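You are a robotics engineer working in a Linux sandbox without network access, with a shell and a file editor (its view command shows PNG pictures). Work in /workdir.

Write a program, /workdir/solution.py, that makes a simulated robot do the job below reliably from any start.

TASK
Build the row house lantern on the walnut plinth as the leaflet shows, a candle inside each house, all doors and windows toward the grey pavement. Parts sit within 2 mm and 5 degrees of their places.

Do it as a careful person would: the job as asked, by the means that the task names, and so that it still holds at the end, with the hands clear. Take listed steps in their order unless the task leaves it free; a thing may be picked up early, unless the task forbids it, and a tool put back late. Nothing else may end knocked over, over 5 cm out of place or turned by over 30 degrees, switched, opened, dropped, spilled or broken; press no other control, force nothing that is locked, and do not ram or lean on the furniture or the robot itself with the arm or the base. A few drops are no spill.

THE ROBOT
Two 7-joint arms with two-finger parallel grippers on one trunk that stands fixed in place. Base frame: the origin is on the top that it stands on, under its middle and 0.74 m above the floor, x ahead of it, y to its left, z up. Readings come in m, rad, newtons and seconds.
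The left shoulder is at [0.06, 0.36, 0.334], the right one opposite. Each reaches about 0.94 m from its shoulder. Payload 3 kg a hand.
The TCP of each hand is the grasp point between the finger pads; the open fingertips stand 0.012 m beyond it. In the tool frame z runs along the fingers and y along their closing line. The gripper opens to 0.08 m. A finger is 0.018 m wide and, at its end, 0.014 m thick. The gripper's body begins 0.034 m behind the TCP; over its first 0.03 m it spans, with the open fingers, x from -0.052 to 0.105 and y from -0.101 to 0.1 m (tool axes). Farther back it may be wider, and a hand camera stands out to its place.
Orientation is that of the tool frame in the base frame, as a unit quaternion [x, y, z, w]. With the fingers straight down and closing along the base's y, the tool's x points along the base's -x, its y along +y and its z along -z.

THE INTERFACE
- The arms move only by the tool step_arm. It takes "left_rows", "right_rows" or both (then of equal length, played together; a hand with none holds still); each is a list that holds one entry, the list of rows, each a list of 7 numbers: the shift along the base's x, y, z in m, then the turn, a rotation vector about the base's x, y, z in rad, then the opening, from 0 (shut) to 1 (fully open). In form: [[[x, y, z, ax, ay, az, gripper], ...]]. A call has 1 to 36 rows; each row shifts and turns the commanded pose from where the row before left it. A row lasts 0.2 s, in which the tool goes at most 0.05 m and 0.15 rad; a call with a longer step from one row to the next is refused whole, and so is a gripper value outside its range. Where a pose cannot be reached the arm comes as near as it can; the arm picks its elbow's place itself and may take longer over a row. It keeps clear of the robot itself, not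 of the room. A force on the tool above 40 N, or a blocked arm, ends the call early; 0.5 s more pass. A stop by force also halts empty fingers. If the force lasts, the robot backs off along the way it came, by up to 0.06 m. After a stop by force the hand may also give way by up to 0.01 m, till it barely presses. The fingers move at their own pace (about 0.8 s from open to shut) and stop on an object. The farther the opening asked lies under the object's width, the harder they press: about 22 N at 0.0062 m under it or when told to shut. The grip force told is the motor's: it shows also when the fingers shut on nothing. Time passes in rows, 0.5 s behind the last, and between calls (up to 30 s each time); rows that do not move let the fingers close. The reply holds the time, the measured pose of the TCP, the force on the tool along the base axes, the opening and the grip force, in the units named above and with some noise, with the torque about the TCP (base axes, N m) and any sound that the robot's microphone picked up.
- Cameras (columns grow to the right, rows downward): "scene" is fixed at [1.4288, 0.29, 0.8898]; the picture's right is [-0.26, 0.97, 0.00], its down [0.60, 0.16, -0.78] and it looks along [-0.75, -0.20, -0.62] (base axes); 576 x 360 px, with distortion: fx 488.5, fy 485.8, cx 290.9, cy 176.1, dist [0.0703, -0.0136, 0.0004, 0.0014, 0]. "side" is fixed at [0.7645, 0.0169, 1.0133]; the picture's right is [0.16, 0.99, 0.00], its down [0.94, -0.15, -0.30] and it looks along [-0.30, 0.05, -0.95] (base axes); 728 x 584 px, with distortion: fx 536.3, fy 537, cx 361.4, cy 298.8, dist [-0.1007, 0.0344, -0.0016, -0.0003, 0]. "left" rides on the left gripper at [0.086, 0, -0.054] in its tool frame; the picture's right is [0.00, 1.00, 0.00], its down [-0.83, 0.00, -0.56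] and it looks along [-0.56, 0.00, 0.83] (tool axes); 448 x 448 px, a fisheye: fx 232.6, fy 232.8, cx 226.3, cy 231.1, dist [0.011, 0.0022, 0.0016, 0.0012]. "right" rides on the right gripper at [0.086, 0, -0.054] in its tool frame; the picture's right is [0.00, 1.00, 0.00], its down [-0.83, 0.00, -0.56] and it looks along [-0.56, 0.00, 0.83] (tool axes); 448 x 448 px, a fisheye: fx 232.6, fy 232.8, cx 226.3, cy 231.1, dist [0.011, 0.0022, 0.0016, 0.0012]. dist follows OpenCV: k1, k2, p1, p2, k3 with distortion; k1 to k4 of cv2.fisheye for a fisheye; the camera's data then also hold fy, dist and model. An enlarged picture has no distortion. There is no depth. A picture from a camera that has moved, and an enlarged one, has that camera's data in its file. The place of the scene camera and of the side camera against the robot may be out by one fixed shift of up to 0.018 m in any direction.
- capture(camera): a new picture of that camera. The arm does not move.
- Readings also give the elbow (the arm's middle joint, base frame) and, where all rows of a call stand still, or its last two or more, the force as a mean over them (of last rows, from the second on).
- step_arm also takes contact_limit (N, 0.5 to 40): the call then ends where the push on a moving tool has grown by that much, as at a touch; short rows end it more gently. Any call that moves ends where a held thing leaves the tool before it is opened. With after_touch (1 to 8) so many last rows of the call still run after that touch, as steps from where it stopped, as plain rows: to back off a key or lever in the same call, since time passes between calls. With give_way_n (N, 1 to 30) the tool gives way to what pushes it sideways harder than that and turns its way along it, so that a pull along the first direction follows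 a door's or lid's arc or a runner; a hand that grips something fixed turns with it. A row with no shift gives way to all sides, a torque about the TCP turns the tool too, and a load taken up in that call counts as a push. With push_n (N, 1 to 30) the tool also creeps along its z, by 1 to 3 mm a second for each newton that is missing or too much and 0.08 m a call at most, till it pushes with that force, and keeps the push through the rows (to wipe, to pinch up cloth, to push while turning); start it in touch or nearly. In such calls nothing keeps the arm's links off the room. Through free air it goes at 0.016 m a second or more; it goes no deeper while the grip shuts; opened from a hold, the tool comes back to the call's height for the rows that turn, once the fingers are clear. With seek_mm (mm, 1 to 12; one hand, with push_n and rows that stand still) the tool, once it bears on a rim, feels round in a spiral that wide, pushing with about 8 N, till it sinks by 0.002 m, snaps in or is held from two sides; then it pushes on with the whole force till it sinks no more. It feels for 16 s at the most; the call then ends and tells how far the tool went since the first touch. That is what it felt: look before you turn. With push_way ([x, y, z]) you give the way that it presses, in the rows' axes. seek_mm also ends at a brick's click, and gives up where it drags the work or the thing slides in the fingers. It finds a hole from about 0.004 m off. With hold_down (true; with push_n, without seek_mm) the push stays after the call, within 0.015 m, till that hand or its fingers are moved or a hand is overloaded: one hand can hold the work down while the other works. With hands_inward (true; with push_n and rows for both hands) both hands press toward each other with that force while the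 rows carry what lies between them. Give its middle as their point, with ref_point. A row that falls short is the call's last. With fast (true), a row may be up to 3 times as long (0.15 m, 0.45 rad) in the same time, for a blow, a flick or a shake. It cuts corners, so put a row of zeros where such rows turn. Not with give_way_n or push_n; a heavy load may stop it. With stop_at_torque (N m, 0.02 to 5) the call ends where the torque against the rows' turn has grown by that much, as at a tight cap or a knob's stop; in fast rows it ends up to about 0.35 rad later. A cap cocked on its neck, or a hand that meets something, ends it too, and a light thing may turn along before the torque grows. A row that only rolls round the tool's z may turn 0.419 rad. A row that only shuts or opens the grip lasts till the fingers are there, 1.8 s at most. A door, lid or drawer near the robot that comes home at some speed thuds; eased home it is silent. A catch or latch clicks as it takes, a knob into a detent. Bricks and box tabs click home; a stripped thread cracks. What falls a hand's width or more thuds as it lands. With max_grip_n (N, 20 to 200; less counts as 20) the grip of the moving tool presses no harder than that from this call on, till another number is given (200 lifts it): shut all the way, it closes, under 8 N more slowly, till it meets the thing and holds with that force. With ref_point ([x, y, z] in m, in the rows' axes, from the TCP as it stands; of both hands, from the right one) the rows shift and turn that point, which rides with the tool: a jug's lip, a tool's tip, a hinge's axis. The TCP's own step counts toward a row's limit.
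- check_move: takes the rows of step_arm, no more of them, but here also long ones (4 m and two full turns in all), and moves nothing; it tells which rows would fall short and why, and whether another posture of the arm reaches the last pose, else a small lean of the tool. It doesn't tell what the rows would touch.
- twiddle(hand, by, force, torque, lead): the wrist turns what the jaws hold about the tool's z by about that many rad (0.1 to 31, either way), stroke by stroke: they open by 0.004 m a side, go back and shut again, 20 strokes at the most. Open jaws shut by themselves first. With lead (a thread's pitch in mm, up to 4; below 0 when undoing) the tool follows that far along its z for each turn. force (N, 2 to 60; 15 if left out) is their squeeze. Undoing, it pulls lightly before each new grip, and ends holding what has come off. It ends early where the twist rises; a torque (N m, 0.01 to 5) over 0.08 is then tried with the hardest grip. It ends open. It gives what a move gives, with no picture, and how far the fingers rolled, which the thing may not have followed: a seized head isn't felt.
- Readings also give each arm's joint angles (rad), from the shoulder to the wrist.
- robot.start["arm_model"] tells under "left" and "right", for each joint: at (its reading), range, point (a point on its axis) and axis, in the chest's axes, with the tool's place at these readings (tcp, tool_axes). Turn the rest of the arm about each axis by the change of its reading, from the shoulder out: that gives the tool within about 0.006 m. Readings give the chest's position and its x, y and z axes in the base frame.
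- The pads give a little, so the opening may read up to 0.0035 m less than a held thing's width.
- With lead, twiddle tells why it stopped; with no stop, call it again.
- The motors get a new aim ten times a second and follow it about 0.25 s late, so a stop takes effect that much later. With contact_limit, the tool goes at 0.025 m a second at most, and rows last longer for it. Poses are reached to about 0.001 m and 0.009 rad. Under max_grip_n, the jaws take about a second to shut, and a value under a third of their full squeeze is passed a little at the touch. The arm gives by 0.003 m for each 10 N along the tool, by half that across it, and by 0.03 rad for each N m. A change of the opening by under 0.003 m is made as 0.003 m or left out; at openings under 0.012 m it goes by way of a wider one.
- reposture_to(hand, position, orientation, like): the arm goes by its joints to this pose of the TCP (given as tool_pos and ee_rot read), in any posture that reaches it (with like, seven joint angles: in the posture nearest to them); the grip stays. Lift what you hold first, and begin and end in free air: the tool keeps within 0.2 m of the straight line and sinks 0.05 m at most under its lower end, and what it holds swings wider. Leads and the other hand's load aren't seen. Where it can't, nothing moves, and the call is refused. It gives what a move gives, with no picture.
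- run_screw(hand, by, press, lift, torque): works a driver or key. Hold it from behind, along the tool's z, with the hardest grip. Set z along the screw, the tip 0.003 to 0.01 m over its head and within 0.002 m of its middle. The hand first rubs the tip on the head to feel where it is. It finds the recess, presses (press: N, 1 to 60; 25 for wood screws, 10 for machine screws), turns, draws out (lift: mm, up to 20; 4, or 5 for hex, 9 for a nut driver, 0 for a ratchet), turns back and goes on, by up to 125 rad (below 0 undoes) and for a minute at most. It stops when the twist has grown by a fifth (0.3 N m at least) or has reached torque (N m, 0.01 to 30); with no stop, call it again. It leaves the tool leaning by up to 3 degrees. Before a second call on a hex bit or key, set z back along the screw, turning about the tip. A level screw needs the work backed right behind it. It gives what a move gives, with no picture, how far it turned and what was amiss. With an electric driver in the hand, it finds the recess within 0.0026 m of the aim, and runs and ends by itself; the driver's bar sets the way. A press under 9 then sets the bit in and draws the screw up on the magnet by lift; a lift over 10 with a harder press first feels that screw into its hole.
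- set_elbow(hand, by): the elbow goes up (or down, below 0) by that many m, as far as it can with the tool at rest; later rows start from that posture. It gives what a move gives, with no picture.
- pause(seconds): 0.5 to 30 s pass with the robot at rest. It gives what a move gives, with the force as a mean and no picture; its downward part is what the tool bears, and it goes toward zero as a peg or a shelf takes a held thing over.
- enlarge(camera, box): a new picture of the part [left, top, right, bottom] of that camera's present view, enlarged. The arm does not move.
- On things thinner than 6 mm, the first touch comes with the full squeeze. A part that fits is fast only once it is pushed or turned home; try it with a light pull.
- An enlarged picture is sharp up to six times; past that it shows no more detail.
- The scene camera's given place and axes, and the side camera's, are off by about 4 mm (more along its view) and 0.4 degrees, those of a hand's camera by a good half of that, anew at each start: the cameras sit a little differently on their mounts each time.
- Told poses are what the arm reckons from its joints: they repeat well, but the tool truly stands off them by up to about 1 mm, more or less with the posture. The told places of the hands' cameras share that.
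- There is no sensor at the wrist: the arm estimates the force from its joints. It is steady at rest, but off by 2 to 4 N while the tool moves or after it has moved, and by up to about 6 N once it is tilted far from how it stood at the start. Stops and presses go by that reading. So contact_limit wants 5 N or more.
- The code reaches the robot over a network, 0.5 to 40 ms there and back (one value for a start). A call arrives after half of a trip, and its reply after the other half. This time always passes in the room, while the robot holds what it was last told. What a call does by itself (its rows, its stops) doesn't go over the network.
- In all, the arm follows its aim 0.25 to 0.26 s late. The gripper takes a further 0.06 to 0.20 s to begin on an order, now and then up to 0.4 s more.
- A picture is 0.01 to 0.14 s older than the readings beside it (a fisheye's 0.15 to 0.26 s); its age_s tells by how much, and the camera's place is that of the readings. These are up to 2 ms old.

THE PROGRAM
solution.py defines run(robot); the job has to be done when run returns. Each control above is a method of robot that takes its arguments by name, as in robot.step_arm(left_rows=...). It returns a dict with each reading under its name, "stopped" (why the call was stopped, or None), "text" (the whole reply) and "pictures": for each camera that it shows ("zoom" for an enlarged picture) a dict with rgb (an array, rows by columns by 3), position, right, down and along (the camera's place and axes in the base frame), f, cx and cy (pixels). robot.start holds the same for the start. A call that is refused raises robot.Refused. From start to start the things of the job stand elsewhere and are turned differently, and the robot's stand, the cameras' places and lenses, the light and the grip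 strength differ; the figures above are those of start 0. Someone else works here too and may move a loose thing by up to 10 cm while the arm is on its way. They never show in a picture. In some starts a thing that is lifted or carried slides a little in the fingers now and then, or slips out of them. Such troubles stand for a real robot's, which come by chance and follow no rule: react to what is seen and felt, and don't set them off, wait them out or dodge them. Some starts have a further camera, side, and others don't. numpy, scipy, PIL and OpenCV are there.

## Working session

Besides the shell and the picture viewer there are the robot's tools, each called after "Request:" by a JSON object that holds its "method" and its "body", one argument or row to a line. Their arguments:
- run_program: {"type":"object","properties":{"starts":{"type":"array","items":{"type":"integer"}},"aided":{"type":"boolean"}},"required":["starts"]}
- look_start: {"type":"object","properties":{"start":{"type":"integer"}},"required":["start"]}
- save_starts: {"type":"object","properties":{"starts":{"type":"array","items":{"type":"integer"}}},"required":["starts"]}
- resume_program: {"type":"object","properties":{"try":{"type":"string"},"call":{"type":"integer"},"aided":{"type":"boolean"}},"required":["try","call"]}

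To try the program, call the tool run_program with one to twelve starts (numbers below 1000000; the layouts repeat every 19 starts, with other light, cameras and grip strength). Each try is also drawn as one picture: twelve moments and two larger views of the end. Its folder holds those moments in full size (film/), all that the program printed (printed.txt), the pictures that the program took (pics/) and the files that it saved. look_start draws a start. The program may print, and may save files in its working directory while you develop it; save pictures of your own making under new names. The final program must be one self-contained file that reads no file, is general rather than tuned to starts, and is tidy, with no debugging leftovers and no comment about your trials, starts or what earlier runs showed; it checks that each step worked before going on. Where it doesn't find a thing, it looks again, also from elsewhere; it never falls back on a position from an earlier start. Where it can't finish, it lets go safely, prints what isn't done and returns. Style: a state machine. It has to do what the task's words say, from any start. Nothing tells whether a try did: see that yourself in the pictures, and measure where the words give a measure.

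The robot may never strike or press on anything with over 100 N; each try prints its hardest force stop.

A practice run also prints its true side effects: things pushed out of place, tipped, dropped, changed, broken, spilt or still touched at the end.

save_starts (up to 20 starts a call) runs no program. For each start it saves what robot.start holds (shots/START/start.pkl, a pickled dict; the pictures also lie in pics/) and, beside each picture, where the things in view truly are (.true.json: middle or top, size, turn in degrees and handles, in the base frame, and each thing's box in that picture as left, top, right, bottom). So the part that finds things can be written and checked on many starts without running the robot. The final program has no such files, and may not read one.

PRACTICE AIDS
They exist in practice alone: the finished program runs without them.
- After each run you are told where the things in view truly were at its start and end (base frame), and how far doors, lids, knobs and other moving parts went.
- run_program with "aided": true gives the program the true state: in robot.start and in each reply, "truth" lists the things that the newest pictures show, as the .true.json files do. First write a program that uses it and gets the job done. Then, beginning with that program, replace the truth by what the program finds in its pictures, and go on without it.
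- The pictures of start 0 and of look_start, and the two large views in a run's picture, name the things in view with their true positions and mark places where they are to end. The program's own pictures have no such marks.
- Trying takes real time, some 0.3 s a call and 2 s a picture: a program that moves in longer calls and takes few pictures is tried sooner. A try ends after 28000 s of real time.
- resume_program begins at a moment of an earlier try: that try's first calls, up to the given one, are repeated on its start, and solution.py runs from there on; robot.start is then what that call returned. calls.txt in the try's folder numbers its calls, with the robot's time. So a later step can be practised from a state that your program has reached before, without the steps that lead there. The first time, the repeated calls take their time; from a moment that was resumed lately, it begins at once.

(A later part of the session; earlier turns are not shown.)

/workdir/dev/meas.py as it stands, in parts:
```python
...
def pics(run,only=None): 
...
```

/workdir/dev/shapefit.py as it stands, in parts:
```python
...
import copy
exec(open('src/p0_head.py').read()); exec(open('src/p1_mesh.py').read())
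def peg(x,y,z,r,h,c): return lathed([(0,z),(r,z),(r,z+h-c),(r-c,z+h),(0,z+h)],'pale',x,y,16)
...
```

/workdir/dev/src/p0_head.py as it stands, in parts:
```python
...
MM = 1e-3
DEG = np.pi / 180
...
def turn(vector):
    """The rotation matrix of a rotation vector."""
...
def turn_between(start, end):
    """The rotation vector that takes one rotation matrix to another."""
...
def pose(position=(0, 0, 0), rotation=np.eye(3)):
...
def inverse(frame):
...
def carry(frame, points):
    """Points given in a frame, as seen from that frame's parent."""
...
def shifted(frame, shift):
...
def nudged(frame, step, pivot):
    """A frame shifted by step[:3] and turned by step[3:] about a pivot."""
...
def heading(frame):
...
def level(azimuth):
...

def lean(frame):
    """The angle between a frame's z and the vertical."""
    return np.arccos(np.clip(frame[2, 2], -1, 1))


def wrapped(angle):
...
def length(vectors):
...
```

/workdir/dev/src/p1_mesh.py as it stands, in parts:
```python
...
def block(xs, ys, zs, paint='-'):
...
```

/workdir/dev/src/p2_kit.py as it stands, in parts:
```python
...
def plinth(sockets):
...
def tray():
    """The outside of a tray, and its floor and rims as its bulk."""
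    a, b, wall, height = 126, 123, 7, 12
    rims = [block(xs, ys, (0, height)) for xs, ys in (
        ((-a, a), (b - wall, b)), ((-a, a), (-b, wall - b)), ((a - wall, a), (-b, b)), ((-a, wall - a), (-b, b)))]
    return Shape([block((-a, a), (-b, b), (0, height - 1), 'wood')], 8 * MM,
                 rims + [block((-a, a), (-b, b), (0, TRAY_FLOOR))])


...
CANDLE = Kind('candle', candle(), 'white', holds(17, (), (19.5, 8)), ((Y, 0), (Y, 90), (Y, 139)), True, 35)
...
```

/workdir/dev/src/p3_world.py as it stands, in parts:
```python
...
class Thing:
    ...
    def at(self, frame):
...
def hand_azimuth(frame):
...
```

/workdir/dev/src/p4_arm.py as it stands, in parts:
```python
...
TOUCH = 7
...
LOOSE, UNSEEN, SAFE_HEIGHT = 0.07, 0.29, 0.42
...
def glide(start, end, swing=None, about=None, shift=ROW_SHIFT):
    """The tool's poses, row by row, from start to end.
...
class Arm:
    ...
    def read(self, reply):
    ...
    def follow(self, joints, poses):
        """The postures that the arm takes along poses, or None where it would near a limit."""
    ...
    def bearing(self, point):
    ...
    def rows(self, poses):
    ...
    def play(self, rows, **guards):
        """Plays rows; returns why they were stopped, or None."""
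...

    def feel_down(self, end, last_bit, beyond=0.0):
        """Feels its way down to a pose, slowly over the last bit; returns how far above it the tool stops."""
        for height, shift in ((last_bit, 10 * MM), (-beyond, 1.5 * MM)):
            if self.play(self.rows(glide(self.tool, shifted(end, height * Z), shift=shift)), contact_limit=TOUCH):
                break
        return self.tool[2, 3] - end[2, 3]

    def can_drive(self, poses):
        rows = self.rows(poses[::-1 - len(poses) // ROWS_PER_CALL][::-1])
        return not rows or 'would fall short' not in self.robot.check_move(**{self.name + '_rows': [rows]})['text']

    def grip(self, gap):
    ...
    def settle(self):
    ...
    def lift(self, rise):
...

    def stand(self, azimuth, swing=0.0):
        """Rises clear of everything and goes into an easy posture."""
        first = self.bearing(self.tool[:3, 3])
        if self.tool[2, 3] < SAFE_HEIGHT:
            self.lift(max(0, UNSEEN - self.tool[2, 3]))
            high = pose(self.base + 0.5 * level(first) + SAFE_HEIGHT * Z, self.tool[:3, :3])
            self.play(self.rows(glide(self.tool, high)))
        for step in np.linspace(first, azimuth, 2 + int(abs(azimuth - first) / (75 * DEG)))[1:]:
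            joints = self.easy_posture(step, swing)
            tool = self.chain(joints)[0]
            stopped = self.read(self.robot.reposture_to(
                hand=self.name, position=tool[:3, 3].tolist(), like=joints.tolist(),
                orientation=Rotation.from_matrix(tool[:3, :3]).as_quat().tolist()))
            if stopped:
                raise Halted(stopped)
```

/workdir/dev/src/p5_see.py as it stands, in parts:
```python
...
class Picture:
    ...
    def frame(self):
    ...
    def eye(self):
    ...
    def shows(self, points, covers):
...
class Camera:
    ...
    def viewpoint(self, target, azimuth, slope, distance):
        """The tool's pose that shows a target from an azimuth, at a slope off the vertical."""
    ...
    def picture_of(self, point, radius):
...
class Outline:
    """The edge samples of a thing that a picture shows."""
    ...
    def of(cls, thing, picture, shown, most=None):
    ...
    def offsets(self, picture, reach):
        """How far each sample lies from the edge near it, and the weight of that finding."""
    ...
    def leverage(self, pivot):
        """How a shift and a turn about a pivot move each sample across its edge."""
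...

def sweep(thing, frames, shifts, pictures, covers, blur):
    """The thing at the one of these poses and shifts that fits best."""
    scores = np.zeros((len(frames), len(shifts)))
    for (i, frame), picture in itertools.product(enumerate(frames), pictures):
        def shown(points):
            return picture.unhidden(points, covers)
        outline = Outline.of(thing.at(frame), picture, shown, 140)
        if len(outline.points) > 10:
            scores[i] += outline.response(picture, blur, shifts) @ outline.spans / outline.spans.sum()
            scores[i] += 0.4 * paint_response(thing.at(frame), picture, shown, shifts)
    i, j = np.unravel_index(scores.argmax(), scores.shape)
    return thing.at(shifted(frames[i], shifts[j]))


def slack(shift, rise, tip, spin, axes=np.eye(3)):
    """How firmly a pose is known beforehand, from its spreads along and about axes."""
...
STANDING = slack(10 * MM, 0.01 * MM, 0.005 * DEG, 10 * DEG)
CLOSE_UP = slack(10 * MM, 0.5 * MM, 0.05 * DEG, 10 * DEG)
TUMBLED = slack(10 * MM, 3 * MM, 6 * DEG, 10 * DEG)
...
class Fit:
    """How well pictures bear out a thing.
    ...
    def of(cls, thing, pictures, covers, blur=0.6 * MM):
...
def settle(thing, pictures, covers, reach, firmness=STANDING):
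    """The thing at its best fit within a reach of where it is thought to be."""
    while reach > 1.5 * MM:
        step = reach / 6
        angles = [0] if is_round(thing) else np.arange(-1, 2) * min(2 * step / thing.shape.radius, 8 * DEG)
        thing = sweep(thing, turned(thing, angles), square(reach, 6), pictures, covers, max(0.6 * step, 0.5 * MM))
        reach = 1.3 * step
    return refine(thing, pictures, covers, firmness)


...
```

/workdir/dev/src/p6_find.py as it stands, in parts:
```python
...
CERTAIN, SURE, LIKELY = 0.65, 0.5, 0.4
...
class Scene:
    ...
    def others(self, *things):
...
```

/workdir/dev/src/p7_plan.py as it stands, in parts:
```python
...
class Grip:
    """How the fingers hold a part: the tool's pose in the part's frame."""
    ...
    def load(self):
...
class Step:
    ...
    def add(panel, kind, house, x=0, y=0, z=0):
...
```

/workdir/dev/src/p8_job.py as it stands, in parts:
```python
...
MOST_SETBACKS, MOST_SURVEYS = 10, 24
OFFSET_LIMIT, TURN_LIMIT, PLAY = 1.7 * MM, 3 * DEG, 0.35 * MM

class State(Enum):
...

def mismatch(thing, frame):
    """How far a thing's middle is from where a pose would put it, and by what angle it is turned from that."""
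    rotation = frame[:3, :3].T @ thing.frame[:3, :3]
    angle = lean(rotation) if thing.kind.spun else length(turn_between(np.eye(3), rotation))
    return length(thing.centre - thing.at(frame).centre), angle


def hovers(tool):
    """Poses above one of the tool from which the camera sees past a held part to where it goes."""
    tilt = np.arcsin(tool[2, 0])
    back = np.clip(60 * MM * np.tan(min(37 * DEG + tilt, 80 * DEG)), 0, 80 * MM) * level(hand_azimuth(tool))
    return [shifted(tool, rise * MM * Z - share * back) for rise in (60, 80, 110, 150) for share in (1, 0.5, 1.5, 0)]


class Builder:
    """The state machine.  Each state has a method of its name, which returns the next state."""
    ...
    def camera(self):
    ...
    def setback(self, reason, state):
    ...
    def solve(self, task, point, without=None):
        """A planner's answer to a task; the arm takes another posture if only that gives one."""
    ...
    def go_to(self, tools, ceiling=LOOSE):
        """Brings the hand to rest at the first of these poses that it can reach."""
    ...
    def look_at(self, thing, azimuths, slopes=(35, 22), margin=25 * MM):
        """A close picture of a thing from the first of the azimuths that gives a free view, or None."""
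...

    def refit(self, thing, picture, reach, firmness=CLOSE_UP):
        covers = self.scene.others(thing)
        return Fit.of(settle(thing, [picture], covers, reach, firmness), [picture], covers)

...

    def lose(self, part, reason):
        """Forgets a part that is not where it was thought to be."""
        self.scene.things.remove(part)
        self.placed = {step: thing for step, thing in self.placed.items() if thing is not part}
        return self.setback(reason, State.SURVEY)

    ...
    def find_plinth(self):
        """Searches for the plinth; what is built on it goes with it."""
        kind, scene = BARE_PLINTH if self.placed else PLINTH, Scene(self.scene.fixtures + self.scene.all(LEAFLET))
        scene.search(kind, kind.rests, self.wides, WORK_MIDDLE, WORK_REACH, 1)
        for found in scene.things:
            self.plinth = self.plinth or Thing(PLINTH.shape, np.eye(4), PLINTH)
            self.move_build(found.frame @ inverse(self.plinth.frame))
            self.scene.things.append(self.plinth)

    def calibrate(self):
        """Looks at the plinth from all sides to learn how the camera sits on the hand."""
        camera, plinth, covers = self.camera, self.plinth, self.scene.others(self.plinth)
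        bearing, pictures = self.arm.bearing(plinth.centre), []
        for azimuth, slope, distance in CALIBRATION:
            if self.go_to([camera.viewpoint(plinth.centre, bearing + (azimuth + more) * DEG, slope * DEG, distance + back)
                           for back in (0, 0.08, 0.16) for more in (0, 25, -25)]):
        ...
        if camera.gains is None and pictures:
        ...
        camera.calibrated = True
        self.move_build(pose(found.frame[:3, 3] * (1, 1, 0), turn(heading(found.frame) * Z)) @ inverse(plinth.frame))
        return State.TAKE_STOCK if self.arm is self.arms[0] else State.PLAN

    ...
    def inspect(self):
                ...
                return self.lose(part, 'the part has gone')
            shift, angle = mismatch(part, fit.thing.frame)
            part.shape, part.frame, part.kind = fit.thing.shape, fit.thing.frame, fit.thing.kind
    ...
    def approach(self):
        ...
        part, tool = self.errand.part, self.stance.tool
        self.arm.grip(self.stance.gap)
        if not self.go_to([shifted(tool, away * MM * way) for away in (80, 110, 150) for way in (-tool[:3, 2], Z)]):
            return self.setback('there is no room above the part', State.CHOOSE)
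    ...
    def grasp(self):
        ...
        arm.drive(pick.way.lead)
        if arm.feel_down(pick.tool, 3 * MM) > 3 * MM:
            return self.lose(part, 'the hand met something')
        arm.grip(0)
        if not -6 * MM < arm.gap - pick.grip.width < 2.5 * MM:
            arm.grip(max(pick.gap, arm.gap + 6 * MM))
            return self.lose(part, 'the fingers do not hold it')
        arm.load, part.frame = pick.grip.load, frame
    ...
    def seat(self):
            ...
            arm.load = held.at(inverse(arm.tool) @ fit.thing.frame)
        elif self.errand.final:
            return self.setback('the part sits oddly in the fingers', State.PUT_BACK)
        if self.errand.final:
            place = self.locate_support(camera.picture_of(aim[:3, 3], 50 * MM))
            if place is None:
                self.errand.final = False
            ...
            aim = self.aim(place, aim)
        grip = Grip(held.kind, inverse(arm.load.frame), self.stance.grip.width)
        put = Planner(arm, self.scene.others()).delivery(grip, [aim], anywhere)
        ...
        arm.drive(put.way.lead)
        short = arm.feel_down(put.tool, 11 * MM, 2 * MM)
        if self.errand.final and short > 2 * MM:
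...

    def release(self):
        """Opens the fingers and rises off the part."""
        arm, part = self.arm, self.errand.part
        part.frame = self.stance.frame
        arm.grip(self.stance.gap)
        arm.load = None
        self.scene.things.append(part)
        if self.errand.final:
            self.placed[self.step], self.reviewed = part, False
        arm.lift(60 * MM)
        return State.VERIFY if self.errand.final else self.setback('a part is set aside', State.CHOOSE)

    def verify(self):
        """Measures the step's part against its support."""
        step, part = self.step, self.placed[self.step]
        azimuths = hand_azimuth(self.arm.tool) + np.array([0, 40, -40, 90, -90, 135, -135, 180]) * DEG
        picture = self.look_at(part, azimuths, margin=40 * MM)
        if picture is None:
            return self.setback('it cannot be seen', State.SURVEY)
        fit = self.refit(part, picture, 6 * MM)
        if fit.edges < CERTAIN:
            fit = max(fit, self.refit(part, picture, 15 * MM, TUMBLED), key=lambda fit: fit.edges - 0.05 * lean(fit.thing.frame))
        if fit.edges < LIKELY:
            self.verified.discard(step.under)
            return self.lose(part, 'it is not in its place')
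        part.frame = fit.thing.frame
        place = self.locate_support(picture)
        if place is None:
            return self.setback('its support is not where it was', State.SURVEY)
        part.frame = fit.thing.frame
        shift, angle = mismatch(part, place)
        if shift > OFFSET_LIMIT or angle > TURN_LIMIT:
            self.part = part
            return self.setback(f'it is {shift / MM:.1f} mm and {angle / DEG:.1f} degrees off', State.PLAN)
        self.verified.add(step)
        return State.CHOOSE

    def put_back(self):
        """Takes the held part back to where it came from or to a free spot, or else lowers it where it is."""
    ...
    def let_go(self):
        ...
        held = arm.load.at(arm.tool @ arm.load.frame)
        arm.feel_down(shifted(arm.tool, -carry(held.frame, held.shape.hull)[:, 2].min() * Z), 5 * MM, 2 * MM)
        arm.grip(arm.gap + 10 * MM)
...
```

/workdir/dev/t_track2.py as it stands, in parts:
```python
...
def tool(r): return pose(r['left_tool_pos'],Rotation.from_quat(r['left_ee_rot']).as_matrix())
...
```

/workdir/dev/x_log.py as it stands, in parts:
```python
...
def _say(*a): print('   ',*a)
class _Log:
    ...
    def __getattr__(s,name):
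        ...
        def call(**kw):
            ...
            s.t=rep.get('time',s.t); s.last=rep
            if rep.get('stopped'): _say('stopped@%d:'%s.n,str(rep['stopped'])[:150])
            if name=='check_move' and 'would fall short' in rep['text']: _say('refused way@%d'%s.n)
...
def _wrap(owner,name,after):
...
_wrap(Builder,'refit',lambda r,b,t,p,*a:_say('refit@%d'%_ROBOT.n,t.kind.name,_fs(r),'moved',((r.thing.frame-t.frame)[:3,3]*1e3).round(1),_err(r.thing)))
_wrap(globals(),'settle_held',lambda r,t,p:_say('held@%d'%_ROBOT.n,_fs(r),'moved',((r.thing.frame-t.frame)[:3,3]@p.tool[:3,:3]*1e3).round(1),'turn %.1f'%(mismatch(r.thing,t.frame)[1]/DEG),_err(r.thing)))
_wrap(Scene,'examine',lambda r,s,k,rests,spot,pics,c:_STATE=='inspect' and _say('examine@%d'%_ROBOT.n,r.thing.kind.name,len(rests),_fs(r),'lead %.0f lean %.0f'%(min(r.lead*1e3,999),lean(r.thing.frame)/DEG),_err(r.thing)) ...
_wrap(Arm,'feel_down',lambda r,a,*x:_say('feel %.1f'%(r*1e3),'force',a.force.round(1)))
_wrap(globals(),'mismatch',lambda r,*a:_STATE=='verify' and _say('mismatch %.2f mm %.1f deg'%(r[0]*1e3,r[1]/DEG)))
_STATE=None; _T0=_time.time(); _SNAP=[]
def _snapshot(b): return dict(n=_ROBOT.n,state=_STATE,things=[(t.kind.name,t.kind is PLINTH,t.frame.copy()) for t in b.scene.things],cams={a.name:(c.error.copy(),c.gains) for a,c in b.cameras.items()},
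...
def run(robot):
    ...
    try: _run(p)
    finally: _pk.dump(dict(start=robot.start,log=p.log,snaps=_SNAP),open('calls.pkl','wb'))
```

```bash
cd /workdir/dev; python3 - <<'E'
import pickle,collections
d=pickle.load(open('/workdir/runs/014_start0/calls.pkl','rb'))
print(collections.Counter(k for n,kw,r,t in d['log'] if isinstance(r,dict) for k in r if 'left' not in k and 'right' not in k))
def sub(p,pairs):
    s=open(p).read()
    for a,b in pairs:
        if isinstance(a,tuple): i=s.index(a[0]); a=s[i:s.index(a[1],i)]
        assert a in s,a
        s=s.replace(a,b)
    open(p,'w').write(s)
open('ed.py','w').write('''def sub(p,pairs):
    s=open(p).read()
    for a,b in pairs:
        if isinstance(a,tuple): i=s.index(a[0]); a=s[i:s.index(a[1],i)]
        assert a in s,a
        s=s.replace(a,b)
    open(p,'w').write(s)
''')
sub('src/p2_kit.py',[("a, b, wall, height = 126, 123, 7, 12\n    rims = [block(xs, ys, (0, height)) for xs, ys in (\n        ((-a, a), (b - wall, b)), ((-a, a), (-b, wall - b)), ((a - wall, a), (-b, b)), ((-a, wall - a), (-b, b)))]",
 "a, b, height = 126, 123, 12\n    rims = [block((-a - 1, a + 1), side * np.array([b - 8, b + 1]), (0, height)) for side in (-1, 1)]\n    rims += [block(side * np.array([a - 8, a + 1]), (-b - 1, b + 1), (0, height)) for side in (-1, 1)]")])
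sub('src/p5_see.py',[
('''    """The thing at the one of these poses and shifts that fits best."""
    scores = np.zeros((len(frames), len(shifts)))
''','''    """The thing at the one of these poses and shifts that fits best; of equal ones, the nearest."""
    turns = np.array([length(turn_between(thing.frame[:3, :3], frame[:3, :3])) for frame in frames])
    scores = -shy * len(pictures) * (unit_range(turns)[:, None] + unit_range(length(shifts)))
'''),
("def sweep(thing, frames, shifts, pictures, covers, blur):","def unit_range(values):\n    return values / (values.max() + 1e-9)\n\n\ndef sweep(thing, frames, shifts, pictures, covers, blur, shy=0.0):"),
("pictures, covers, max(0.6 * step, 0.5 * MM))","pictures, covers, max(0.6 * step, 0.5 * MM), 0.04)"),
("CLOSE_UP = slack(10 * MM, 0.5 * MM, 0.05 * DEG, 10 * DEG)","CLOSE_UP = slack(2 * MM, 0.5 * MM, 0.02 * DEG, 2 * DEG)"),
])
sub('src/p4_arm.py',[
(("    def feel_down","    def can_drive"),'''    def feel_down(self, end, last_bit):
        """Feels its way down to a pose, slowly over the last bit; returns how far above it the tool stops."""
        for height, shift in ((last_bit, 10 * MM), (0, 2 * MM)):
            if self.play(self.rows(glide(self.tool, shifted(end, height * Z), shift=shift)), contact_limit=TOUCH):
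                break
        return self.tool[2, 3] - end[2, 3]

    def trim(self, end):
        """Nudges the tool sideways until it stands exactly over a pose."""
        for _ in range(5):
            error = (end - self.tool)[:3, 3] * (1, 1, 0)
            if length(error) > 0.35 * MM:
                self.play(self.rows([shifted(self.tool, 0.6 * error)]))

'''),
(("    def stand(self","        for step in np.linspace"),'''    def stand(self, azimuth, swing=0.0):
        """Rises clear of everything and goes into an easy posture."""
        first = self.bearing(self.tool[:3, 3])
        if self.tool[2, 3] < SAFE_HEIGHT - 0.05:
            self.lift(max(0, UNSEEN - self.tool[2, 3]))
            high = self.base + np.clip(length((self.tool[:3, 3] - self.base)[:2]), 0.45, 0.6) * level(first) + SAFE_HEIGHT * Z
            ways = [glide(self.tool, pose(high, turn(twist * Z) @ self.tool[:3, :3])) for twist in (0, 0.5, -0.5)]
            self.play(self.rows(next((way for way in ways if self.follow(self.joints, way)), ways[0])))
'''),
])
sub('src/p8_job.py',[
("OFFSET_LIMIT, TURN_LIMIT, PLAY = 1.7 * MM, 3 * DEG, 0.35 * MM","OFFSET_LIMIT, RISE_LIMIT, TURN_LIMIT = 1.5 * MM, 2.2 * MM, 3 * DEG\nPLAY, TURN_PLAY = 0.45 * MM, 0.8 * DEG"),
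(("def mismatch","def hovers"),'''def mismatch(thing, frame):
    """By how much a thing's middle is beside and above where a pose would put it, and turned from that."""
    shift, rotation = thing.centre - thing.at(frame).centre, frame[:3, :3].T @ thing.frame[:3, :3]
    return length(shift[:2]), shift[2], lean(rotation) if thing.kind.spun else length(turn_between(np.eye(3), rotation))


'''),
(("    def refit(","    def lose("),'''    def refit(self, thing, picture, reach, firmness=CLOSE_UP, hint=0):
        covers, guess = self.scene.others(thing), thing.at(shifted(thing.frame, hint))
        return Fit.of(settle(guess, [picture], covers, reach, firmness), [picture], covers)

    def move_build(self, frame):
        """Puts the plinth at a pose, and with it all that is built on it."""
        change = frame @ inverse(self.plinth.frame)
        for thing in [self.plinth, *self.placed.values()]:
            thing.frame = change @ thing.frame

    def follow_plinth(self, hint):
        """Measures the plinth from where the camera is, given a hint of its shift; tells whether it is there."""
        picture = self.camera.picture_of(self.plinth.centre, self.plinth.shape.radius)
        fit = self.refit(self.plinth, picture, 3 * MM, hint=np.clip(hint, -1.5 * MM, 1.5 * MM))
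        if fit.edges < LIKELY and fit.seen > 0.15:
            return False
        self.move_build(levelled(fit.thing.frame))
        return True

'''),
("            self.move_build(found.frame @ inverse(self.plinth.frame))","            self.move_build(levelled(found.frame))"),
("self.move_build(pose(found.frame[:3, 3] * (1, 1, 0), turn(heading(found.frame) * Z)) @ inverse(plinth.frame))","self.move_build(levelled(found.frame))"),
("            shift, angle = mismatch(part, fit.thing.frame)","            shift, _, angle = mismatch(part, fit.thing.frame)"),
("        self.arm.grip(self.stance.gap)\n        if not self.go_to([shifted(tool, away","        self.arm.order = self.stance.gap\n        if not self.go_to([shifted(tool, away"),
('''        if arm.feel_down(pick.tool, 3 * MM) > 3 * MM:
            return self.lose(part, 'the hand met something')
''','''        if arm.feel_down(pick.tool, 3 * MM) > 2.5 * MM:
            arm.lift(60 * MM)
            return self.setback('the hand met something', State.CHOOSE)
'''),
('''            return self.lose(part, 'the fingers do not hold it')''','''            arm.lift(60 * MM)
            return self.setback('the fingers do not hold it', State.CHOOSE)'''),
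(('''        if self.errand.final:
            place = self.locate_support''',"        grip = Grip(held.kind"),'''        if self.errand.final:
            aim = self.aim(aim)
            if aim is None:
                return self.setback('its support is not where it was', State.PUT_BACK)
'''),
(("        short = arm.feel_down(put.tool, 11","    def release"),'''        if arm.feel_down(shifted(put.tool, 0.3 * MM * Z), 11 * MM) > 2 * MM and self.errand.final:
            return self.setback('it does not go down', State.TRANSPORT if self.setbacks[self.step] % 3 < 2 else State.PUT_BACK)
        return State.RELEASE

    def aim(self, planned):
        """Where to seat the part: on its support, and within the joint's play toward the plinth's grid; or None."""
        step = self.step
        support = self.placed[step.support] if step.support else self.plinth
        fit = self.refit(support, self.camera.picture_of(planned[:3, 3], 50 * MM), 4 * MM)
        if fit.edges < LIKELY or not self.follow_plinth(fit.thing.centre - support.centre):
            return None
        place = fit.thing.frame @ (inverse(step.support.place) if step.support else np.eye(4)) @ step.place
        if step.kind.spun:
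            return pose(place[:3, 3], planned[:3, :3])
        due = self.plinth.frame @ step.place
        shift = np.clip(0.75 * (due - place)[:3, 3], -PLAY, PLAY) * (1, 1, 0)
        angle = heading(place) + np.clip(wrapped(heading(due) - heading(place)), -TURN_PLAY, TURN_PLAY)
        return pose(place[:3, 3] + shift, turn(angle * Z))

'''),
(("    def release","    def put_back"),'''    def release(self):
        """Opens the fingers at the moment when the part is on its mark."""
        arm, part = self.arm, self.errand.part
        if self.errand.final:
            arm.trim(self.stance.tool)
            self.placed[self.step], self.reviewed = part, False
        arm.grip(self.stance.gap)
        arm.load, part.frame = None, self.stance.frame
        self.scene.things.append(part)
        return State.VERIFY if self.errand.final else self.setback('a part is set aside', State.CHOOSE)

    def verify(self):
        """Measures the step's part against the plinth."""
        step, part = self.step, self.placed[self.step]
        picture = self.look_at(part, hand_azimuth(self.arm.tool) + np.array([0, 40, -40, 90, -90, 135, -135, 180]) * DEG)
        if picture is None:
            return self.setback('it cannot be seen', State.SURVEY)
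        fit = self.refit(part, picture, 5 * MM)
        if fit.edges < CERTAIN:
            crooked = self.refit(part, picture, 15 * MM, TUMBLED)
            fit = crooked if crooked.edges > fit.edges + 0.15 else fit
        if not self.follow_plinth((fit.thing.centre - part.centre) * (fit.edges > LIKELY)):
            return self.setback('the plinth is not where it was', State.SURVEY)
        if fit.edges < LIKELY:
            self.verified.discard(step.under)
            return self.lose(part, 'it is not in its place')
        part.frame = fit.thing.frame
        shift, rise, angle = mismatch(part, self.plinth.frame @ step.place)
        if shift > OFFSET_LIMIT + 0.2 * MM * self.setbacks[step] or rise > RISE_LIMIT or angle > TURN_LIMIT:
            self.part = part
            return self.setback(f'it is {shift / MM:.1f} mm and {angle / DEG:.1f} degrees off', State.PLAN)
        self.verified.add(step)
        return State.CHOOSE

'''),
("        arm.feel_down(shifted(arm.tool, -carry(held.frame, held.shape.hull)[:, 2].min() * Z), 5 * MM, 2 * MM)","        arm.feel_down(shifted(arm.tool, -carry(held.frame, held.shape.hull)[:, 2].min() * Z), 5 * MM)"),
])
sub('src/p0_head.py',[("def lean(frame):",'''def levelled(frame):
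    return pose(frame[:3, 3], turn(heading(frame) * Z))


def lean(frame):''')])
sub('x_log.py',[("turn %.1f'%(mismatch(r.thing,t.frame)[1]/DEG)","turn %.1f'%(mismatch(r.thing,t.frame)[2]/DEG)"),
("_say('mismatch %.2f mm %.1f deg'%(r[0]*1e3,r[1]/DEG))","_say('mismatch %.2f %.2f mm %.1f deg'%(r[0]*1e3,r[1]*1e3,r[2]/DEG))"),
("_STATE=None;",'''_wrap(Arm,'trim',lambda r,a,e:_say('trim',((a.tool-e)[:3,3]*1e3).round(1)))
def _bundle(cam,things,pics):
    n=6+4*len(things)+6*len(pics); F=np.zeros(n); F[:3]=(2*MM)**-2; F[3:6]=(.2*DEG)**-2
    for k,t in enumerate(things): F[6+4*k:10+4*k]=np.array([5*MM,5*MM,1*MM,(.01 if t.kind.spun else 5)*DEG])**-2
    o=6+4*len(things)
    for i in range(len(pics)): F[o+6*i:o+6*i+6]=[(.5*MM)**-2]*3+[(.04*DEG)**-2]*3
    moved=np.zeros(n)
    for reach in (2,1.5,1,.7,.5,.5):
        M=np.diag(F); g=-F*moved
        for i,p in enumerate(pics):
            for k,t in enumerate(things):
                ol=Outline.of(t,p,lambda P:p.shows(P,[c for c in things if c is not t]))
                if len(ol.points)<8: continue
                off,w=ol.offsets(p,reach*MM); J=np.zeros((len(off),n)); J[:,6+4*k:10+4*k]=ol.leverage(t.centre)[:,[0,1,2,5]]
                J[:,:6]=J[:,o+6*i:o+6*i+6]=-ol.leverage(p.eye)@np.kron(np.eye(2),p.frame[:3,:3]); M+=J.T*w@J; g+=J.T*w@off
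        s=np.linalg.solve(M,g); moved+=s
        for k,t in enumerate(things): a=s[6+4*k:10+4*k]; t.frame=nudged(t.frame,np.r_[a[:3],0,0,a[3]],t.centre)
        cam.error=cam.error@pose(s[:3],turn(s[3:6]))
        for i,p in enumerate(pics): a=s[o+6*i:o+6*i+6]; p.told=p.told@cam.error@pose(a[:3],turn(a[3:]))@inverse(cam.error)
    return moved[:6]
def _measure(b):
    cam=b.camera; pics=[]; c=b.plinth.centre+.04*Z
    for az in (-90,-135,180,135,90,45,0,-45):
        if b.go_to([cam.viewpoint(c,heading(b.plinth.frame)+az*DEG,sl*DEG,d) for d in(.3,.36,.45) for sl in(50,40,28)]): pics.append(cam.picture_of(c,.145))
    steps=[s for s in b.steps if s in b.placed and s.kind is not CANDLE]; things=[b.plinth]+[b.placed[s] for s in steps]
    m=_bundle(cam,things,pics); print('MEASURE',len(pics),'views; camera',(m[:3]*1e3).round(1),(m[3:]/DEG).round(2))
    for s in steps:
        e=inverse(b.plinth.frame@s.place)@b.placed[s].frame
        print('OFF %-20s %d %5.1f %5.1f %5.1f yaw %4.1f'%(s.kind.name,s.panel,*(e[:3,3]*1e3),0 if s.kind.spun else heading(e)/DEG))
_finish=Builder.finish
def _fin(b):
    try:
        if b.placed and not b.arm.load: _measure(b)
    except Exception: _tb.print_exc()
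    return _finish(b)
Builder.finish=_fin
_STATE=None;'''),
("if rep.get('stopped'): _say('stopped@%d:'%s.n,str(rep['stopped'])[:150])","if rep.get('stopped'): _say('stopped@%d:'%s.n,str(rep['stopped'])[8:90])"),
("    finally: _pk.dump","    finally: print('\\n'*3+'.'*3000); _pk.dump"),
])
E
sed -i "s/print('\\\\n'\*3+'.'\*3000); //" x_log.py
python3 build.py src/p*.py x_log.py;  python3 -c "import sys; sys.path.insert(0,'/workdir'); import solution"; tail -3 x_log.py
```

```text
Counter({'stopped': 1824, 'text': 1824, 'truth': 1824, 'pictures': 1824, 'time': 998, 'chest position': 998, 'chest axes': 998, 'every row is in reach': 433, '2.38 times; it has an f, cx and cy of its own': 31, '2.77 times; it has an f, cx and cy of its own': 29, '2.39 times; it has an f, cx and cy of its own': 29, '1.09 times; it has an f, cx and cy of its own': 28, '2.80 times; it has an f, cx and cy of its own': 28, '2.70 times; it has an f, cx and cy of its own': 14, '2.66 times; it has an f, cx and cy of its own': 13, '1.40 times; it has an f, cx and cy of its own': 13, '1.43 times; it has an f, cx and cy of its own': 12, '2.62 times; it has an f, cx and cy of its own': 12, '2.72 times; it has an f, cx and cy of its own': 10, '2.60 times; it has an f, cx and cy of its own': 9, '2.32 times; it has an f, cx and cy of its own': 7, '2.58 times; it has an f, cx and cy of its own': 7, '1.71 times; it has an f, cx and cy of its own': 6, '4.09 times; it has an f, cx and cy of its own': 6, '1.95 times; it has an f, cx and cy of its own': 5, '3.24 times; it has an f, cx and cy of its own': 5, '2.64 times; it has an f, cx and cy of its own': 5, '2.68 times; it has an f, cx and cy of its own': 5, '2.33 times; it has an f, cx and cy of its own': 4, '2.34 times; it has an f, cx and cy of its own': 4, '3.21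 times; it has an f, cx and cy of its own': 4, '2.63 times; it has an f, cx and cy of its own': 4, '2.59 times; it has an f, cx and cy of its own': 3, '3.30 times; it has an f, cx and cy of its own': 3, '2.49 times; it has an f, cx and cy of its own': 3, '2.24 times; it has an f, cx and cy of its own': 3, '2.79 times; it has an f, cx and cy of its own': 3, '2.89 times; it has an f, cx and cy of its own': 3, '1.78 times; it has an f, cx and cy of its own': 3, '2.92 times; it has an f, cx and cy of its own': 3, '4.16 times; it has an f, cx and cy of its own': 2, '3.42 times; it has an f, cx and cy of its own': 2, '3.45 times; it has an f, cx and cy of its own': 2, '2.57 times; it has an f, cx and cy of its own': 2, '2.48 times; it has an f, cx and cy of its own': 2, '2.67 times; it has an f, cx and cy of its own': 2, '1.51 times; it has an f, cx and cy of its own': 2, '3.28 times; it has an f, cx and cy of its own': 2, '2.40 times; it has an f, cx and cy of its own': 2, '1.41 times; it has an f, cx and cy of its own': 2, '1.49 times; it has an f, cx and cy of its own': 2, '5.57 times; it has an f, cx and cy of its own': 2, '5.18 times; it has an f, cx and cy of its own': 2, '3.64 times; it has an f, cx and cy of its own': 2, '3.09 times; it has an f, cx and cy of its own': 2, '3.50 times; it has an f, cx and cy of its own': 2, '1.89 times; it has an f, cx and cy of its own': 2, '2.90 times; it has an f, cx and cy of its own': 2, '4.05 times; it has an f, cx and cy of its own': 2, '4.17 times; it has an f, cx and cy of its own': 1, '3.41 times; it has an f, cx and cy of its own': 1, '3.44 times; it has an f, cx and cy of its own': 1, '2.55 times; it has an f, cx and cy of its own': 1, '5.88 times; it has an f, cx and cy of its own': 1, '1.42 times; it has an f, cx and cy of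 its own': 1, '2.47 times; it has an f, cx and cy of its own': 1, '2.61 times; it has an f, cx and cy of its own': 1, '1.46 times; it has an f, cx and cy of its own': 1, '2.45 times; it has an f, cx and cy of its own': 1, '3.36 times; it has an f, cx and cy of its own': 1, '1.44 times; it has an f, cx and cy of its own': 1, '4.64 times; it has an f, cx and cy of its own': 1, '1.48 times; it has an f, cx and cy of its own': 1, '2.71 times; it has an f, cx and cy of its own': 1, '2.31 times; it has an f, cx and cy of its own': 1, '2.30 times; it has an f, cx and cy of its own': 1, '1.45 times; it has an f, cx and cy of its own': 1, '2.21 times; it has an f, cx and cy of its own': 1, '3.48 times; it has an f, cx and cy of its own': 1, '2.74 times; it has an f, cx and cy of its own': 1, '5.11 times; it has an f, cx and cy of its own': 1, '5.12 times; it has an f, cx and cy of its own': 1, '2.73 times; it has an f, cx and cy of its own': 1, '5.56 times; it has an f, cx and cy of its own': 1, '3.23 times; it has an f, cx and cy of its own': 1, '2.41 times; it has an f, cx and cy of its own': 1, '2.98 times; it has an f, cx and cy of its own': 1, '2.78 times; it has an f, cx and cy of its own': 1, '3.51 times; it has an f, cx and cy of its own': 1, '3.08 times; it has an f, cx and cy of its own': 1, '1.79 times; it has an f, cx and cy of its own': 1, '3.67 times; it has an f, cx and cy of its own': 1, '3.14 times; it has an f, cx and cy of its own': 1, '3.58 times; it has an f, cx and cy of its own': 1, '3.19 times; it has an f, cx and cy of its own': 1, '3.61 times; it has an f, cx and cy of its own': 1, '2.93 times; it has an f, cx and cy of its own': 1, '2.94 times; it has an f, cx and cy of its own': 1, '2.91 times; it has an f, cx and cy of its own': 1})
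    _ROBOT=p=_Log(robot)
    try: _run(p)
    finally: _pk.dump(dict(start=robot.start,log=p.log,snaps=_SNAP),open('calls.pkl','wb'))
```

Request:
{"method": "run_program", "body": {
  "starts": [6,12,15],
  "aided": true
}}

```text
start 6: the program crashed; ended at 1318 s after 1355 calls; force stops 0; side effects: none; picture: runs/018_start6/film.png
truly, at the start (base frame, m): walnut plinth middle [0.417, 0.037, 0.013], turned 118.0 degrees; battery candle middle [0.518, 0.201, 0.021], turned 54.0 degrees; red ground floor piece middle [0.178, -0.28, 0.029], turned -129.0 degrees; red upper floor piece middle [0.296, -0.153, 0.026], turned 43.0 degrees; gable roof piece middle [0.649, 0.111, 0.023], turned 56.0 degrees; battery candle middle [0.647, 0.204, 0.021], turned -51.0 degrees; teal ground floor piece middle [0.12, -0.209, 0.029], turned 41.0 degrees; teal upper floor piece middle [0.185, -0.037, 0.026], turned 41.0 degrees; teal upper floor piece middle [0.125, -0.094, 0.026], turned 46.0 degrees; flat roof piece middle [0.24, -0.095, 0.017], turned 42.0 degrees; chimney pot middle [0.662, 0.252, 0.016], turned -19.0 degrees; battery candle middle [0.699, 0.143, 0.021], turned -173.0 degrees; yellow ground floor piece middle [0.18, -0.152, 0.029], turned 43.0 degrees; yellow upper floor piece middle [0.584, 0.156, 0.026], turned 57.0 degrees; mansard roof piece middle [0.065, -0.151, 0.023], turned 43.0 degrees; chimney pot middle [0.564, 0.234, 0.016], turned 152.0 degrees
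truly, at the end (base frame, m): walnut plinth middle [0.418, 0.036, 0.013], turned 118.0 degrees; battery candle middle [0.44, -0.018, 0.032], turned 18.0 degrees; red ground floor piece middle [0.441, -0.018, 0.04], turned 118.0 degrees; red upper floor piece middle [0.44, -0.018, 0.079], turned 118.0 degrees; gable roof piece middle [0.44, -0.018, 0.112], turned 118.0 degrees; battery candle middle [0.413, 0.033, 0.032], turned -86.0 degrees; teal ground floor piece middle [0.413, 0.033, 0.04], turned 118.0 degrees; teal upper floor piece middle [0.413, 0.033, 0.079], turned 118.0 degrees; teal upper floor piece middle [0.413, 0.033, 0.115], turned 118.0 degrees; flat roof piece middle [0.412, 0.034, 0.142], turned 118.0 degrees; chimney pot middle [0.636, 0.118, 0.016], turned -48.0 degrees; battery candle middle [0.387, 0.084, 0.032], turned 151.0 degrees; yellow ground floor piece middle [0.386, 0.085, 0.04], turned 118.0 degrees; yellow upper floor piece middle [0.385, 0.085, 0.079], turned 118.0 degrees; mansard roof piece middle [0.385, 0.085, 0.112], turned 118.0 degrees; chimney pot middle [0.378, 0.073, 0.132], turned 112.0 degrees
n1227 t1218 real1673 cpu6 20 things
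take_stock>CHOOSE n1227 t1218 real1674 cpu1 21 things
choose>VERIFY n1227 t1218 real1674 cpu0 == the gable roof of panel 6
Setback with the gable roof of panel 6: it cannot be seen
survey>TAKE_STOCK n1259 t1243 real1702 cpu2 21 things
take_stock>SURVEY n1259 t1243 real1707 cpu5 20 things
survey>TAKE_STOCK n1291 t1265 real1738 cpu4 20 things
take_stock>SURVEY n1291 t1265 real1743 cpu5 20 things
survey>TAKE_STOCK n1323 t1290 real1774 cpu6 20 things
take_stock>CHOOSE n1323 t1290 real1779 cpu4 20 things
choose>VERIFY n1323 t1290 real1779 cpu0 == the gable roof of panel 6
Setback with the gable roof of panel 6: it cannot be seen
Traceback (most recent call last):
  File "solution.py", line 2025, in run
    try: _run(p)
         ~~~~^^^
  File "solution.py", line 1927, in run
    Builder(robot).run()
    ~~~~~~~~~~~~~~~~~~^^
  File "solution.py", line 1501, in run
    state = getattr(self, state.name.lower())()
  File "solution.py", line 2009, in g
    r=f(b); cpu=_time.process_time()-t
  File "solution.py", line 1641, in survey
    scene.recheck(scene.all(PLINTH), self.wides, SURE)
    ~~~~~~~~~~~~~^^^^^^^^^^^^^^^^^^^^^^^^^^^^^^^^^^^^^
  File "solution.py", line 1219, in recheck
    if views and Fit.of(settle(thing, views, covers, 3 * MM), views, covers).edges < bar:
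                        ~~~~~~^^^^^^^^^^^^^^^^^^^^^^^^^^^^^^
  File "solution.py", line 1092, in settle
    thing = sweep(thing, turned(thing, angles), square(reach, 6), pictures, covers, max(0.6 * step, 0.5 * MM), 0.04)
  File "solution.py", line 967, in sweep
    turns = np.array([length(turn_between(thing.frame[:3, :3], frame[:3, :3])) for frame in frames])
                             ~~~~~~~~~~~~^^^^^^^^^^^^^^^^^^^^^^^^^^^^^^^^^^^^
  File "solution.py", line 33, in turn_between
    return Rotation.from_matrix(end @ start.T).as_rotvec()
           ~~~~~~~~~~~~~~~~~~~~^^^^^^^^^^^^^^^
  File "scipy/spatial/transform/_rotation.pyx", line 1143, in scipy.spatial.transform._rotation.Rotation.from_matrix
ValueError: Non-positive determinant (left-handed or null coordinate frame) in rotation matrix 0: [[ 2.04500015e+04 -1.85269696e+05  0.00000000e+00]
 [-1.98931638e+05  1.80224947e+06  0.00000000e+00]
 [ 0.00000000e+00  0.00000000e+00  4.82416941e-30]].

start 12: the program crashed; ended at 1709 s after 1510 calls; force stops 0; side effects: none; picture: runs/018_start12/film.png
truly, at the start (base frame, m): walnut plinth middle [0.406, -0.018, 0.013], turned 120.0 degrees; battery candle middle [0.486, 0.245, 0.021], turned 43.0 degrees; red ground floor piece middle [0.243, -0.195, 0.029], turned 50.0 degrees; red upper floor piece middle [0.297, -0.132, 0.026], turned 49.0 degrees; gable roof piece middle [0.599, 0.132, 0.023], turned 46.0 degrees; battery candle middle [0.631, 0.22, 0.021], turned -129.0 degrees; teal ground floor piece middle [0.153, -0.229, 0.029], turned 166.0 degrees; teal upper floor piece middle [0.175, -0.028, 0.026], turned 47.0 degrees; teal upper floor piece middle [0.121, -0.091, 0.026], turned 51.0 degrees; flat roof piece middle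 [0.236, -0.08, 0.017], turned 48.0 degrees; chimney pot middle [0.67, 0.282, 0.016], turned -109.0 degrees; battery candle middle [0.771, 0.193, 0.016], turned 110.0 degrees; yellow ground floor piece middle [0.182, -0.143, 0.029], turned 49.0 degrees; yellow upper floor piece middle [0.542, 0.189, 0.026], turned 47.0 degrees; mansard roof piece middle [0.067, -0.154, 0.023], turned 49.0 degrees; chimney pot middle [0.472, 0.335, 0.011], turned 17.0 degrees
truly, at the end (base frame, m): walnut plinth middle [0.406, -0.018, 0.013], turned 120.0 degrees; battery candle middle [0.431, -0.07, 0.032], turned 7.0 degrees; red ground floor piece middle [0.431, -0.071, 0.04], turned 120.0 degrees; red upper floor piece middle [0.431, -0.071, 0.079], turned 120.0 degrees; gable roof piece middle [0.431, -0.071, 0.112], turned 121.0 degrees; battery candle middle [0.402, -0.021, 0.032], turned -164.0 degrees; teal ground floor piece middle [0.401, -0.021, 0.04], turned 121.0 degrees; teal upper floor piece middle [0.401, -0.02, 0.079], turned 121.0 degrees; teal upper floor piece middle [0.4, -0.021, 0.115], turned 121.0 degrees; flat roof piece middle [0.4, -0.021, 0.142], turned 121.0 degrees; chimney pot middle [0.386, -0.015, 0.155], turned -122.0 degrees; battery candle middle [0.372, 0.03, 0.032], turned 74.0 degrees; yellow ground floor piece middle [0.371, 0.03, 0.04], turned 121.0 degrees; yellow upper floor piece middle [0.371, 0.03, 0.079], turned 121.0 degrees; mansard roof piece middle [0.371, 0.031, 0.112], turned 120.0 degrees; chimney pot middle [0.365, 0.017, 0.132], turned -28.0 degrees
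ot of panel 7
Setback with the chimney pot of panel 7: it cannot be seen
survey>TAKE_STOCK n1477 t1684 real2330 cpu3 21 things
take_stock>CHOOSE n1477 t1684 real2330 cpu0 21 things
choose>VERIFY n1477 t1684 real2330 cpu0 == the chimney pot of panel 7
solution.py:1553: RuntimeWarning: Mean of empty slice.
  return np.any([cover.hides(eye, top) for cover in covers], axis=0).mean() < 0.35
  ret = ret.dtype.type(ret / rcount)
Setback with the chimney pot of panel 7: it cannot be seen
Traceback (most recent call last):
  File "solution.py", line 2025, in run
    try: _run(p)
         ~~~~^^^
  File "solution.py", line 1927, in run
    Builder(robot).run()
    ~~~~~~~~~~~~~~~~~~^^
  File "solution.py", line 1501, in run
    state = getattr(self, state.name.lower())()
  File "solution.py", line 2009, in g
    r=f(b); cpu=_time.process_time()-t
  File "solution.py", line 1641, in survey
    scene.recheck(scene.all(PLINTH), self.wides, SURE)
    ~~~~~~~~~~~~~^^^^^^^^^^^^^^^^^^^^^^^^^^^^^^^^^^^^^
  File "solution.py", line 1219, in recheck
    if views and Fit.of(settle(thing, views, covers, 3 * MM), views, covers).edges < bar:
                        ~~~~~~^^^^^^^^^^^^^^^^^^^^^^^^^^^^^^
  File "solution.py", line 1092, in settle
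    thing = sweep(thing, turned(thing, angles), square(reach, 6), pictures, covers, max(0.6 * step, 0.5 * MM), 0.04)
  File "solution.py", line 967, in sweep
    turns = np.array([length(turn_between(thing.frame[:3, :3], frame[:3, :3])) for frame in frames])
                             ~~~~~~~~~~~~^^^^^^^^^^^^^^^^^^^^^^^^^^^^^^^^^^^^
  File "solution.py", line 33, in turn_between
    return Rotation.from_matrix(end @ start.T).as_rotvec()
           ~~~~~~~~~~~~~~~~~~~~^^^^^^^^^^^^^^^
  File "scipy/spatial/transform/_rotation.pyx", line 1143, in scipy.spatial.transform._rotation.Rotation.from_matrix
ValueError: Non-positive determinant (left-handed or null coordinate frame) in rotation matrix 0: [[ 4.35107794e+19 -1.02109106e+19  0.00000000e+00]
 [-1.05556105e+19  2.47714234e+18  0.00000000e+00]
 [ 0.00000000e+00  0.00000000e+00  9.59397759e-43]].

start 15: the program crashed; ended at 1296 s after 1320 calls; force stops 0; side effects: none; picture: runs/018_start15/film.png
truly, at the start (base frame, m): walnut plinth middle [0.412, -0.005, 0.013], turned -76.0 degrees; battery candle middle [0.486, 0.245, 0.021], turned 43.0 degrees; red ground floor piece middle [0.247, -0.219, 0.029], turned 45.0 degrees; red upper floor piece middle [0.306, -0.161, 0.026], turned 44.0 degrees; gable roof piece middle [0.599, 0.132, 0.023], turned 46.0 degrees; battery candle middle [0.653, 0.269, 0.021], turned -169.0 degrees; teal ground floor piece middle [0.153, -0.222, 0.029], turned 46.0 degrees; teal upper floor piece middle [0.193, -0.047, 0.026], turned 42.0 degrees; teal upper floor piece middle [0.134, -0.106, 0.026], turned 47.0 degrees; flat roof piece middle [0.25, -0.104, 0.017], turned 44.0 degrees; chimney pot middle [0.653, 0.186, 0.016], turned 88.0 degrees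; battery candle middle [0.716, 0.222, 0.021], turned -46.0 degrees; yellow ground floor piece middle [0.191, -0.163, 0.029], turned 45.0 degrees; yellow upper floor piece middle [0.542, 0.189, 0.026], turned 47.0 degrees; mansard roof piece middle [0.076, -0.165, 0.023], turned 45.0 degrees; chimney pot middle [0.479, 0.338, 0.007], turned 43.0 degrees
truly, at the end (base frame, m): walnut plinth middle [0.412, -0.005, 0.013], turned -76.0 degrees; battery candle middle [0.404, 0.053, 0.032], turned 20.0 degrees; red ground floor piece middle [0.403, 0.052, 0.04], turned -77.0 degrees; red upper floor piece middle [0.403, 0.053, 0.079], turned -77.0 degrees; gable roof piece middle [0.403, 0.053, 0.112], turned -76.0 degrees; battery candle middle [0.417, -0.005, 0.032], turned 156.0 degrees; teal ground floor piece middle [0.417, -0.004, 0.04], turned -76.0 degrees; teal upper floor piece middle [0.417, -0.003, 0.079], turned -76.0 degrees; teal upper floor piece middle [0.417, -0.004, 0.115], turned -76.0 degrees; flat roof piece middle [0.417, -0.004, 0.142], turned -76.0 degrees; chimney pot middle [0.44, -0.05, 0.132], turned 55.0 degrees; battery candle middle [0.431, -0.06, 0.032], turned 134.0 degrees; yellow ground floor piece middle [0.431, -0.06, 0.04], turned -76.0 degrees; yellow upper floor piece middle [0.431, -0.061, 0.079], turned -76.0 degrees; mansard roof piece middle [0.431, -0.061, 0.112], turned -76.0 degrees; chimney pot middle [0.479, 0.338, 0.007], turned 43.0 degrees
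l1638 cpu0 21 things
choose>VERIFY n1190 t1204 real1638 cpu0 == the gable roof of panel 6
Setback with the gable roof of panel 6: it cannot be seen
survey>TAKE_STOCK n1223 t1230 real1671 cpu3 21 things
take_stock>CHOOSE n1223 t1230 real1671 cpu0 21 things
choose>VERIFY n1223 t1230 real1671 cpu0 == the gable roof of panel 6
Setback with the gable roof of panel 6: it cannot be seen
survey>SURVEY n1255 t1251 real1699 cpu3 20 things
survey>TAKE_STOCK n1287 t1270 real1727 cpu3 21 things
take_stock>CHOOSE n1287 t1270 real1728 cpu0 21 things
choose>VERIFY n1287 t1270 real1728 cpu0 == the gable roof of panel 6
Setback with the gable roof of panel 6: it cannot be seen
Traceback (most recent call last):
  File "solution.py", line 2025, in run
    try: _run(p)
         ~~~~^^^
  File "solution.py", line 1927, in run
    Builder(robot).run()
    ~~~~~~~~~~~~~~~~~~^^
  File "solution.py", line 1501, in run
    state = getattr(self, state.name.lower())()
  File "solution.py", line 2009, in g
    r=f(b); cpu=_time.process_time()-t
  File "solution.py", line 1641, in survey
    scene.recheck(scene.all(PLINTH), self.wides, SURE)
    ~~~~~~~~~~~~~^^^^^^^^^^^^^^^^^^^^^^^^^^^^^^^^^^^^^
  File "solution.py", line 1219, in recheck
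    if views and Fit.of(settle(thing, views, covers, 3 * MM), views, covers).edges < bar:
                        ~~~~~~^^^^^^^^^^^^^^^^^^^^^^^^^^^^^^
  File "solution.py", line 1092, in settle
    thing = sweep(thing, turned(thing, angles), square(reach, 6), pictures, covers, max(0.6 * step, 0.5 * MM), 0.04)
  File "solution.py", line 967, in sweep
    turns = np.array([length(turn_between(thing.frame[:3, :3], frame[:3, :3])) for frame in frames])
                             ~~~~~~~~~~~~^^^^^^^^^^^^^^^^^^^^^^^^^^^^^^^^^^^^
  File "solution.py", line 33, in turn_between
    return Rotation.from_matrix(end @ start.T).as_rotvec()
           ~~~~~~~~~~~~~~~~~~~~^^^^^^^^^^^^^^^
  File "scipy/spatial/transform/_rotation.pyx", line 1143, in scipy.spatial.transform._rotation.Rotation.from_matrix
ValueError: Non-positive determinant (left-handed or null coordinate frame) in rotation matrix 0: [[ 2.59818778e+37 -3.31352873e+35  0.00000000e+00]
 [-1.36594103e+35  1.74201607e+33  0.00000000e+00]
 [ 0.00000000e+00  0.00000000e+00  9.39298395e-01]].
```

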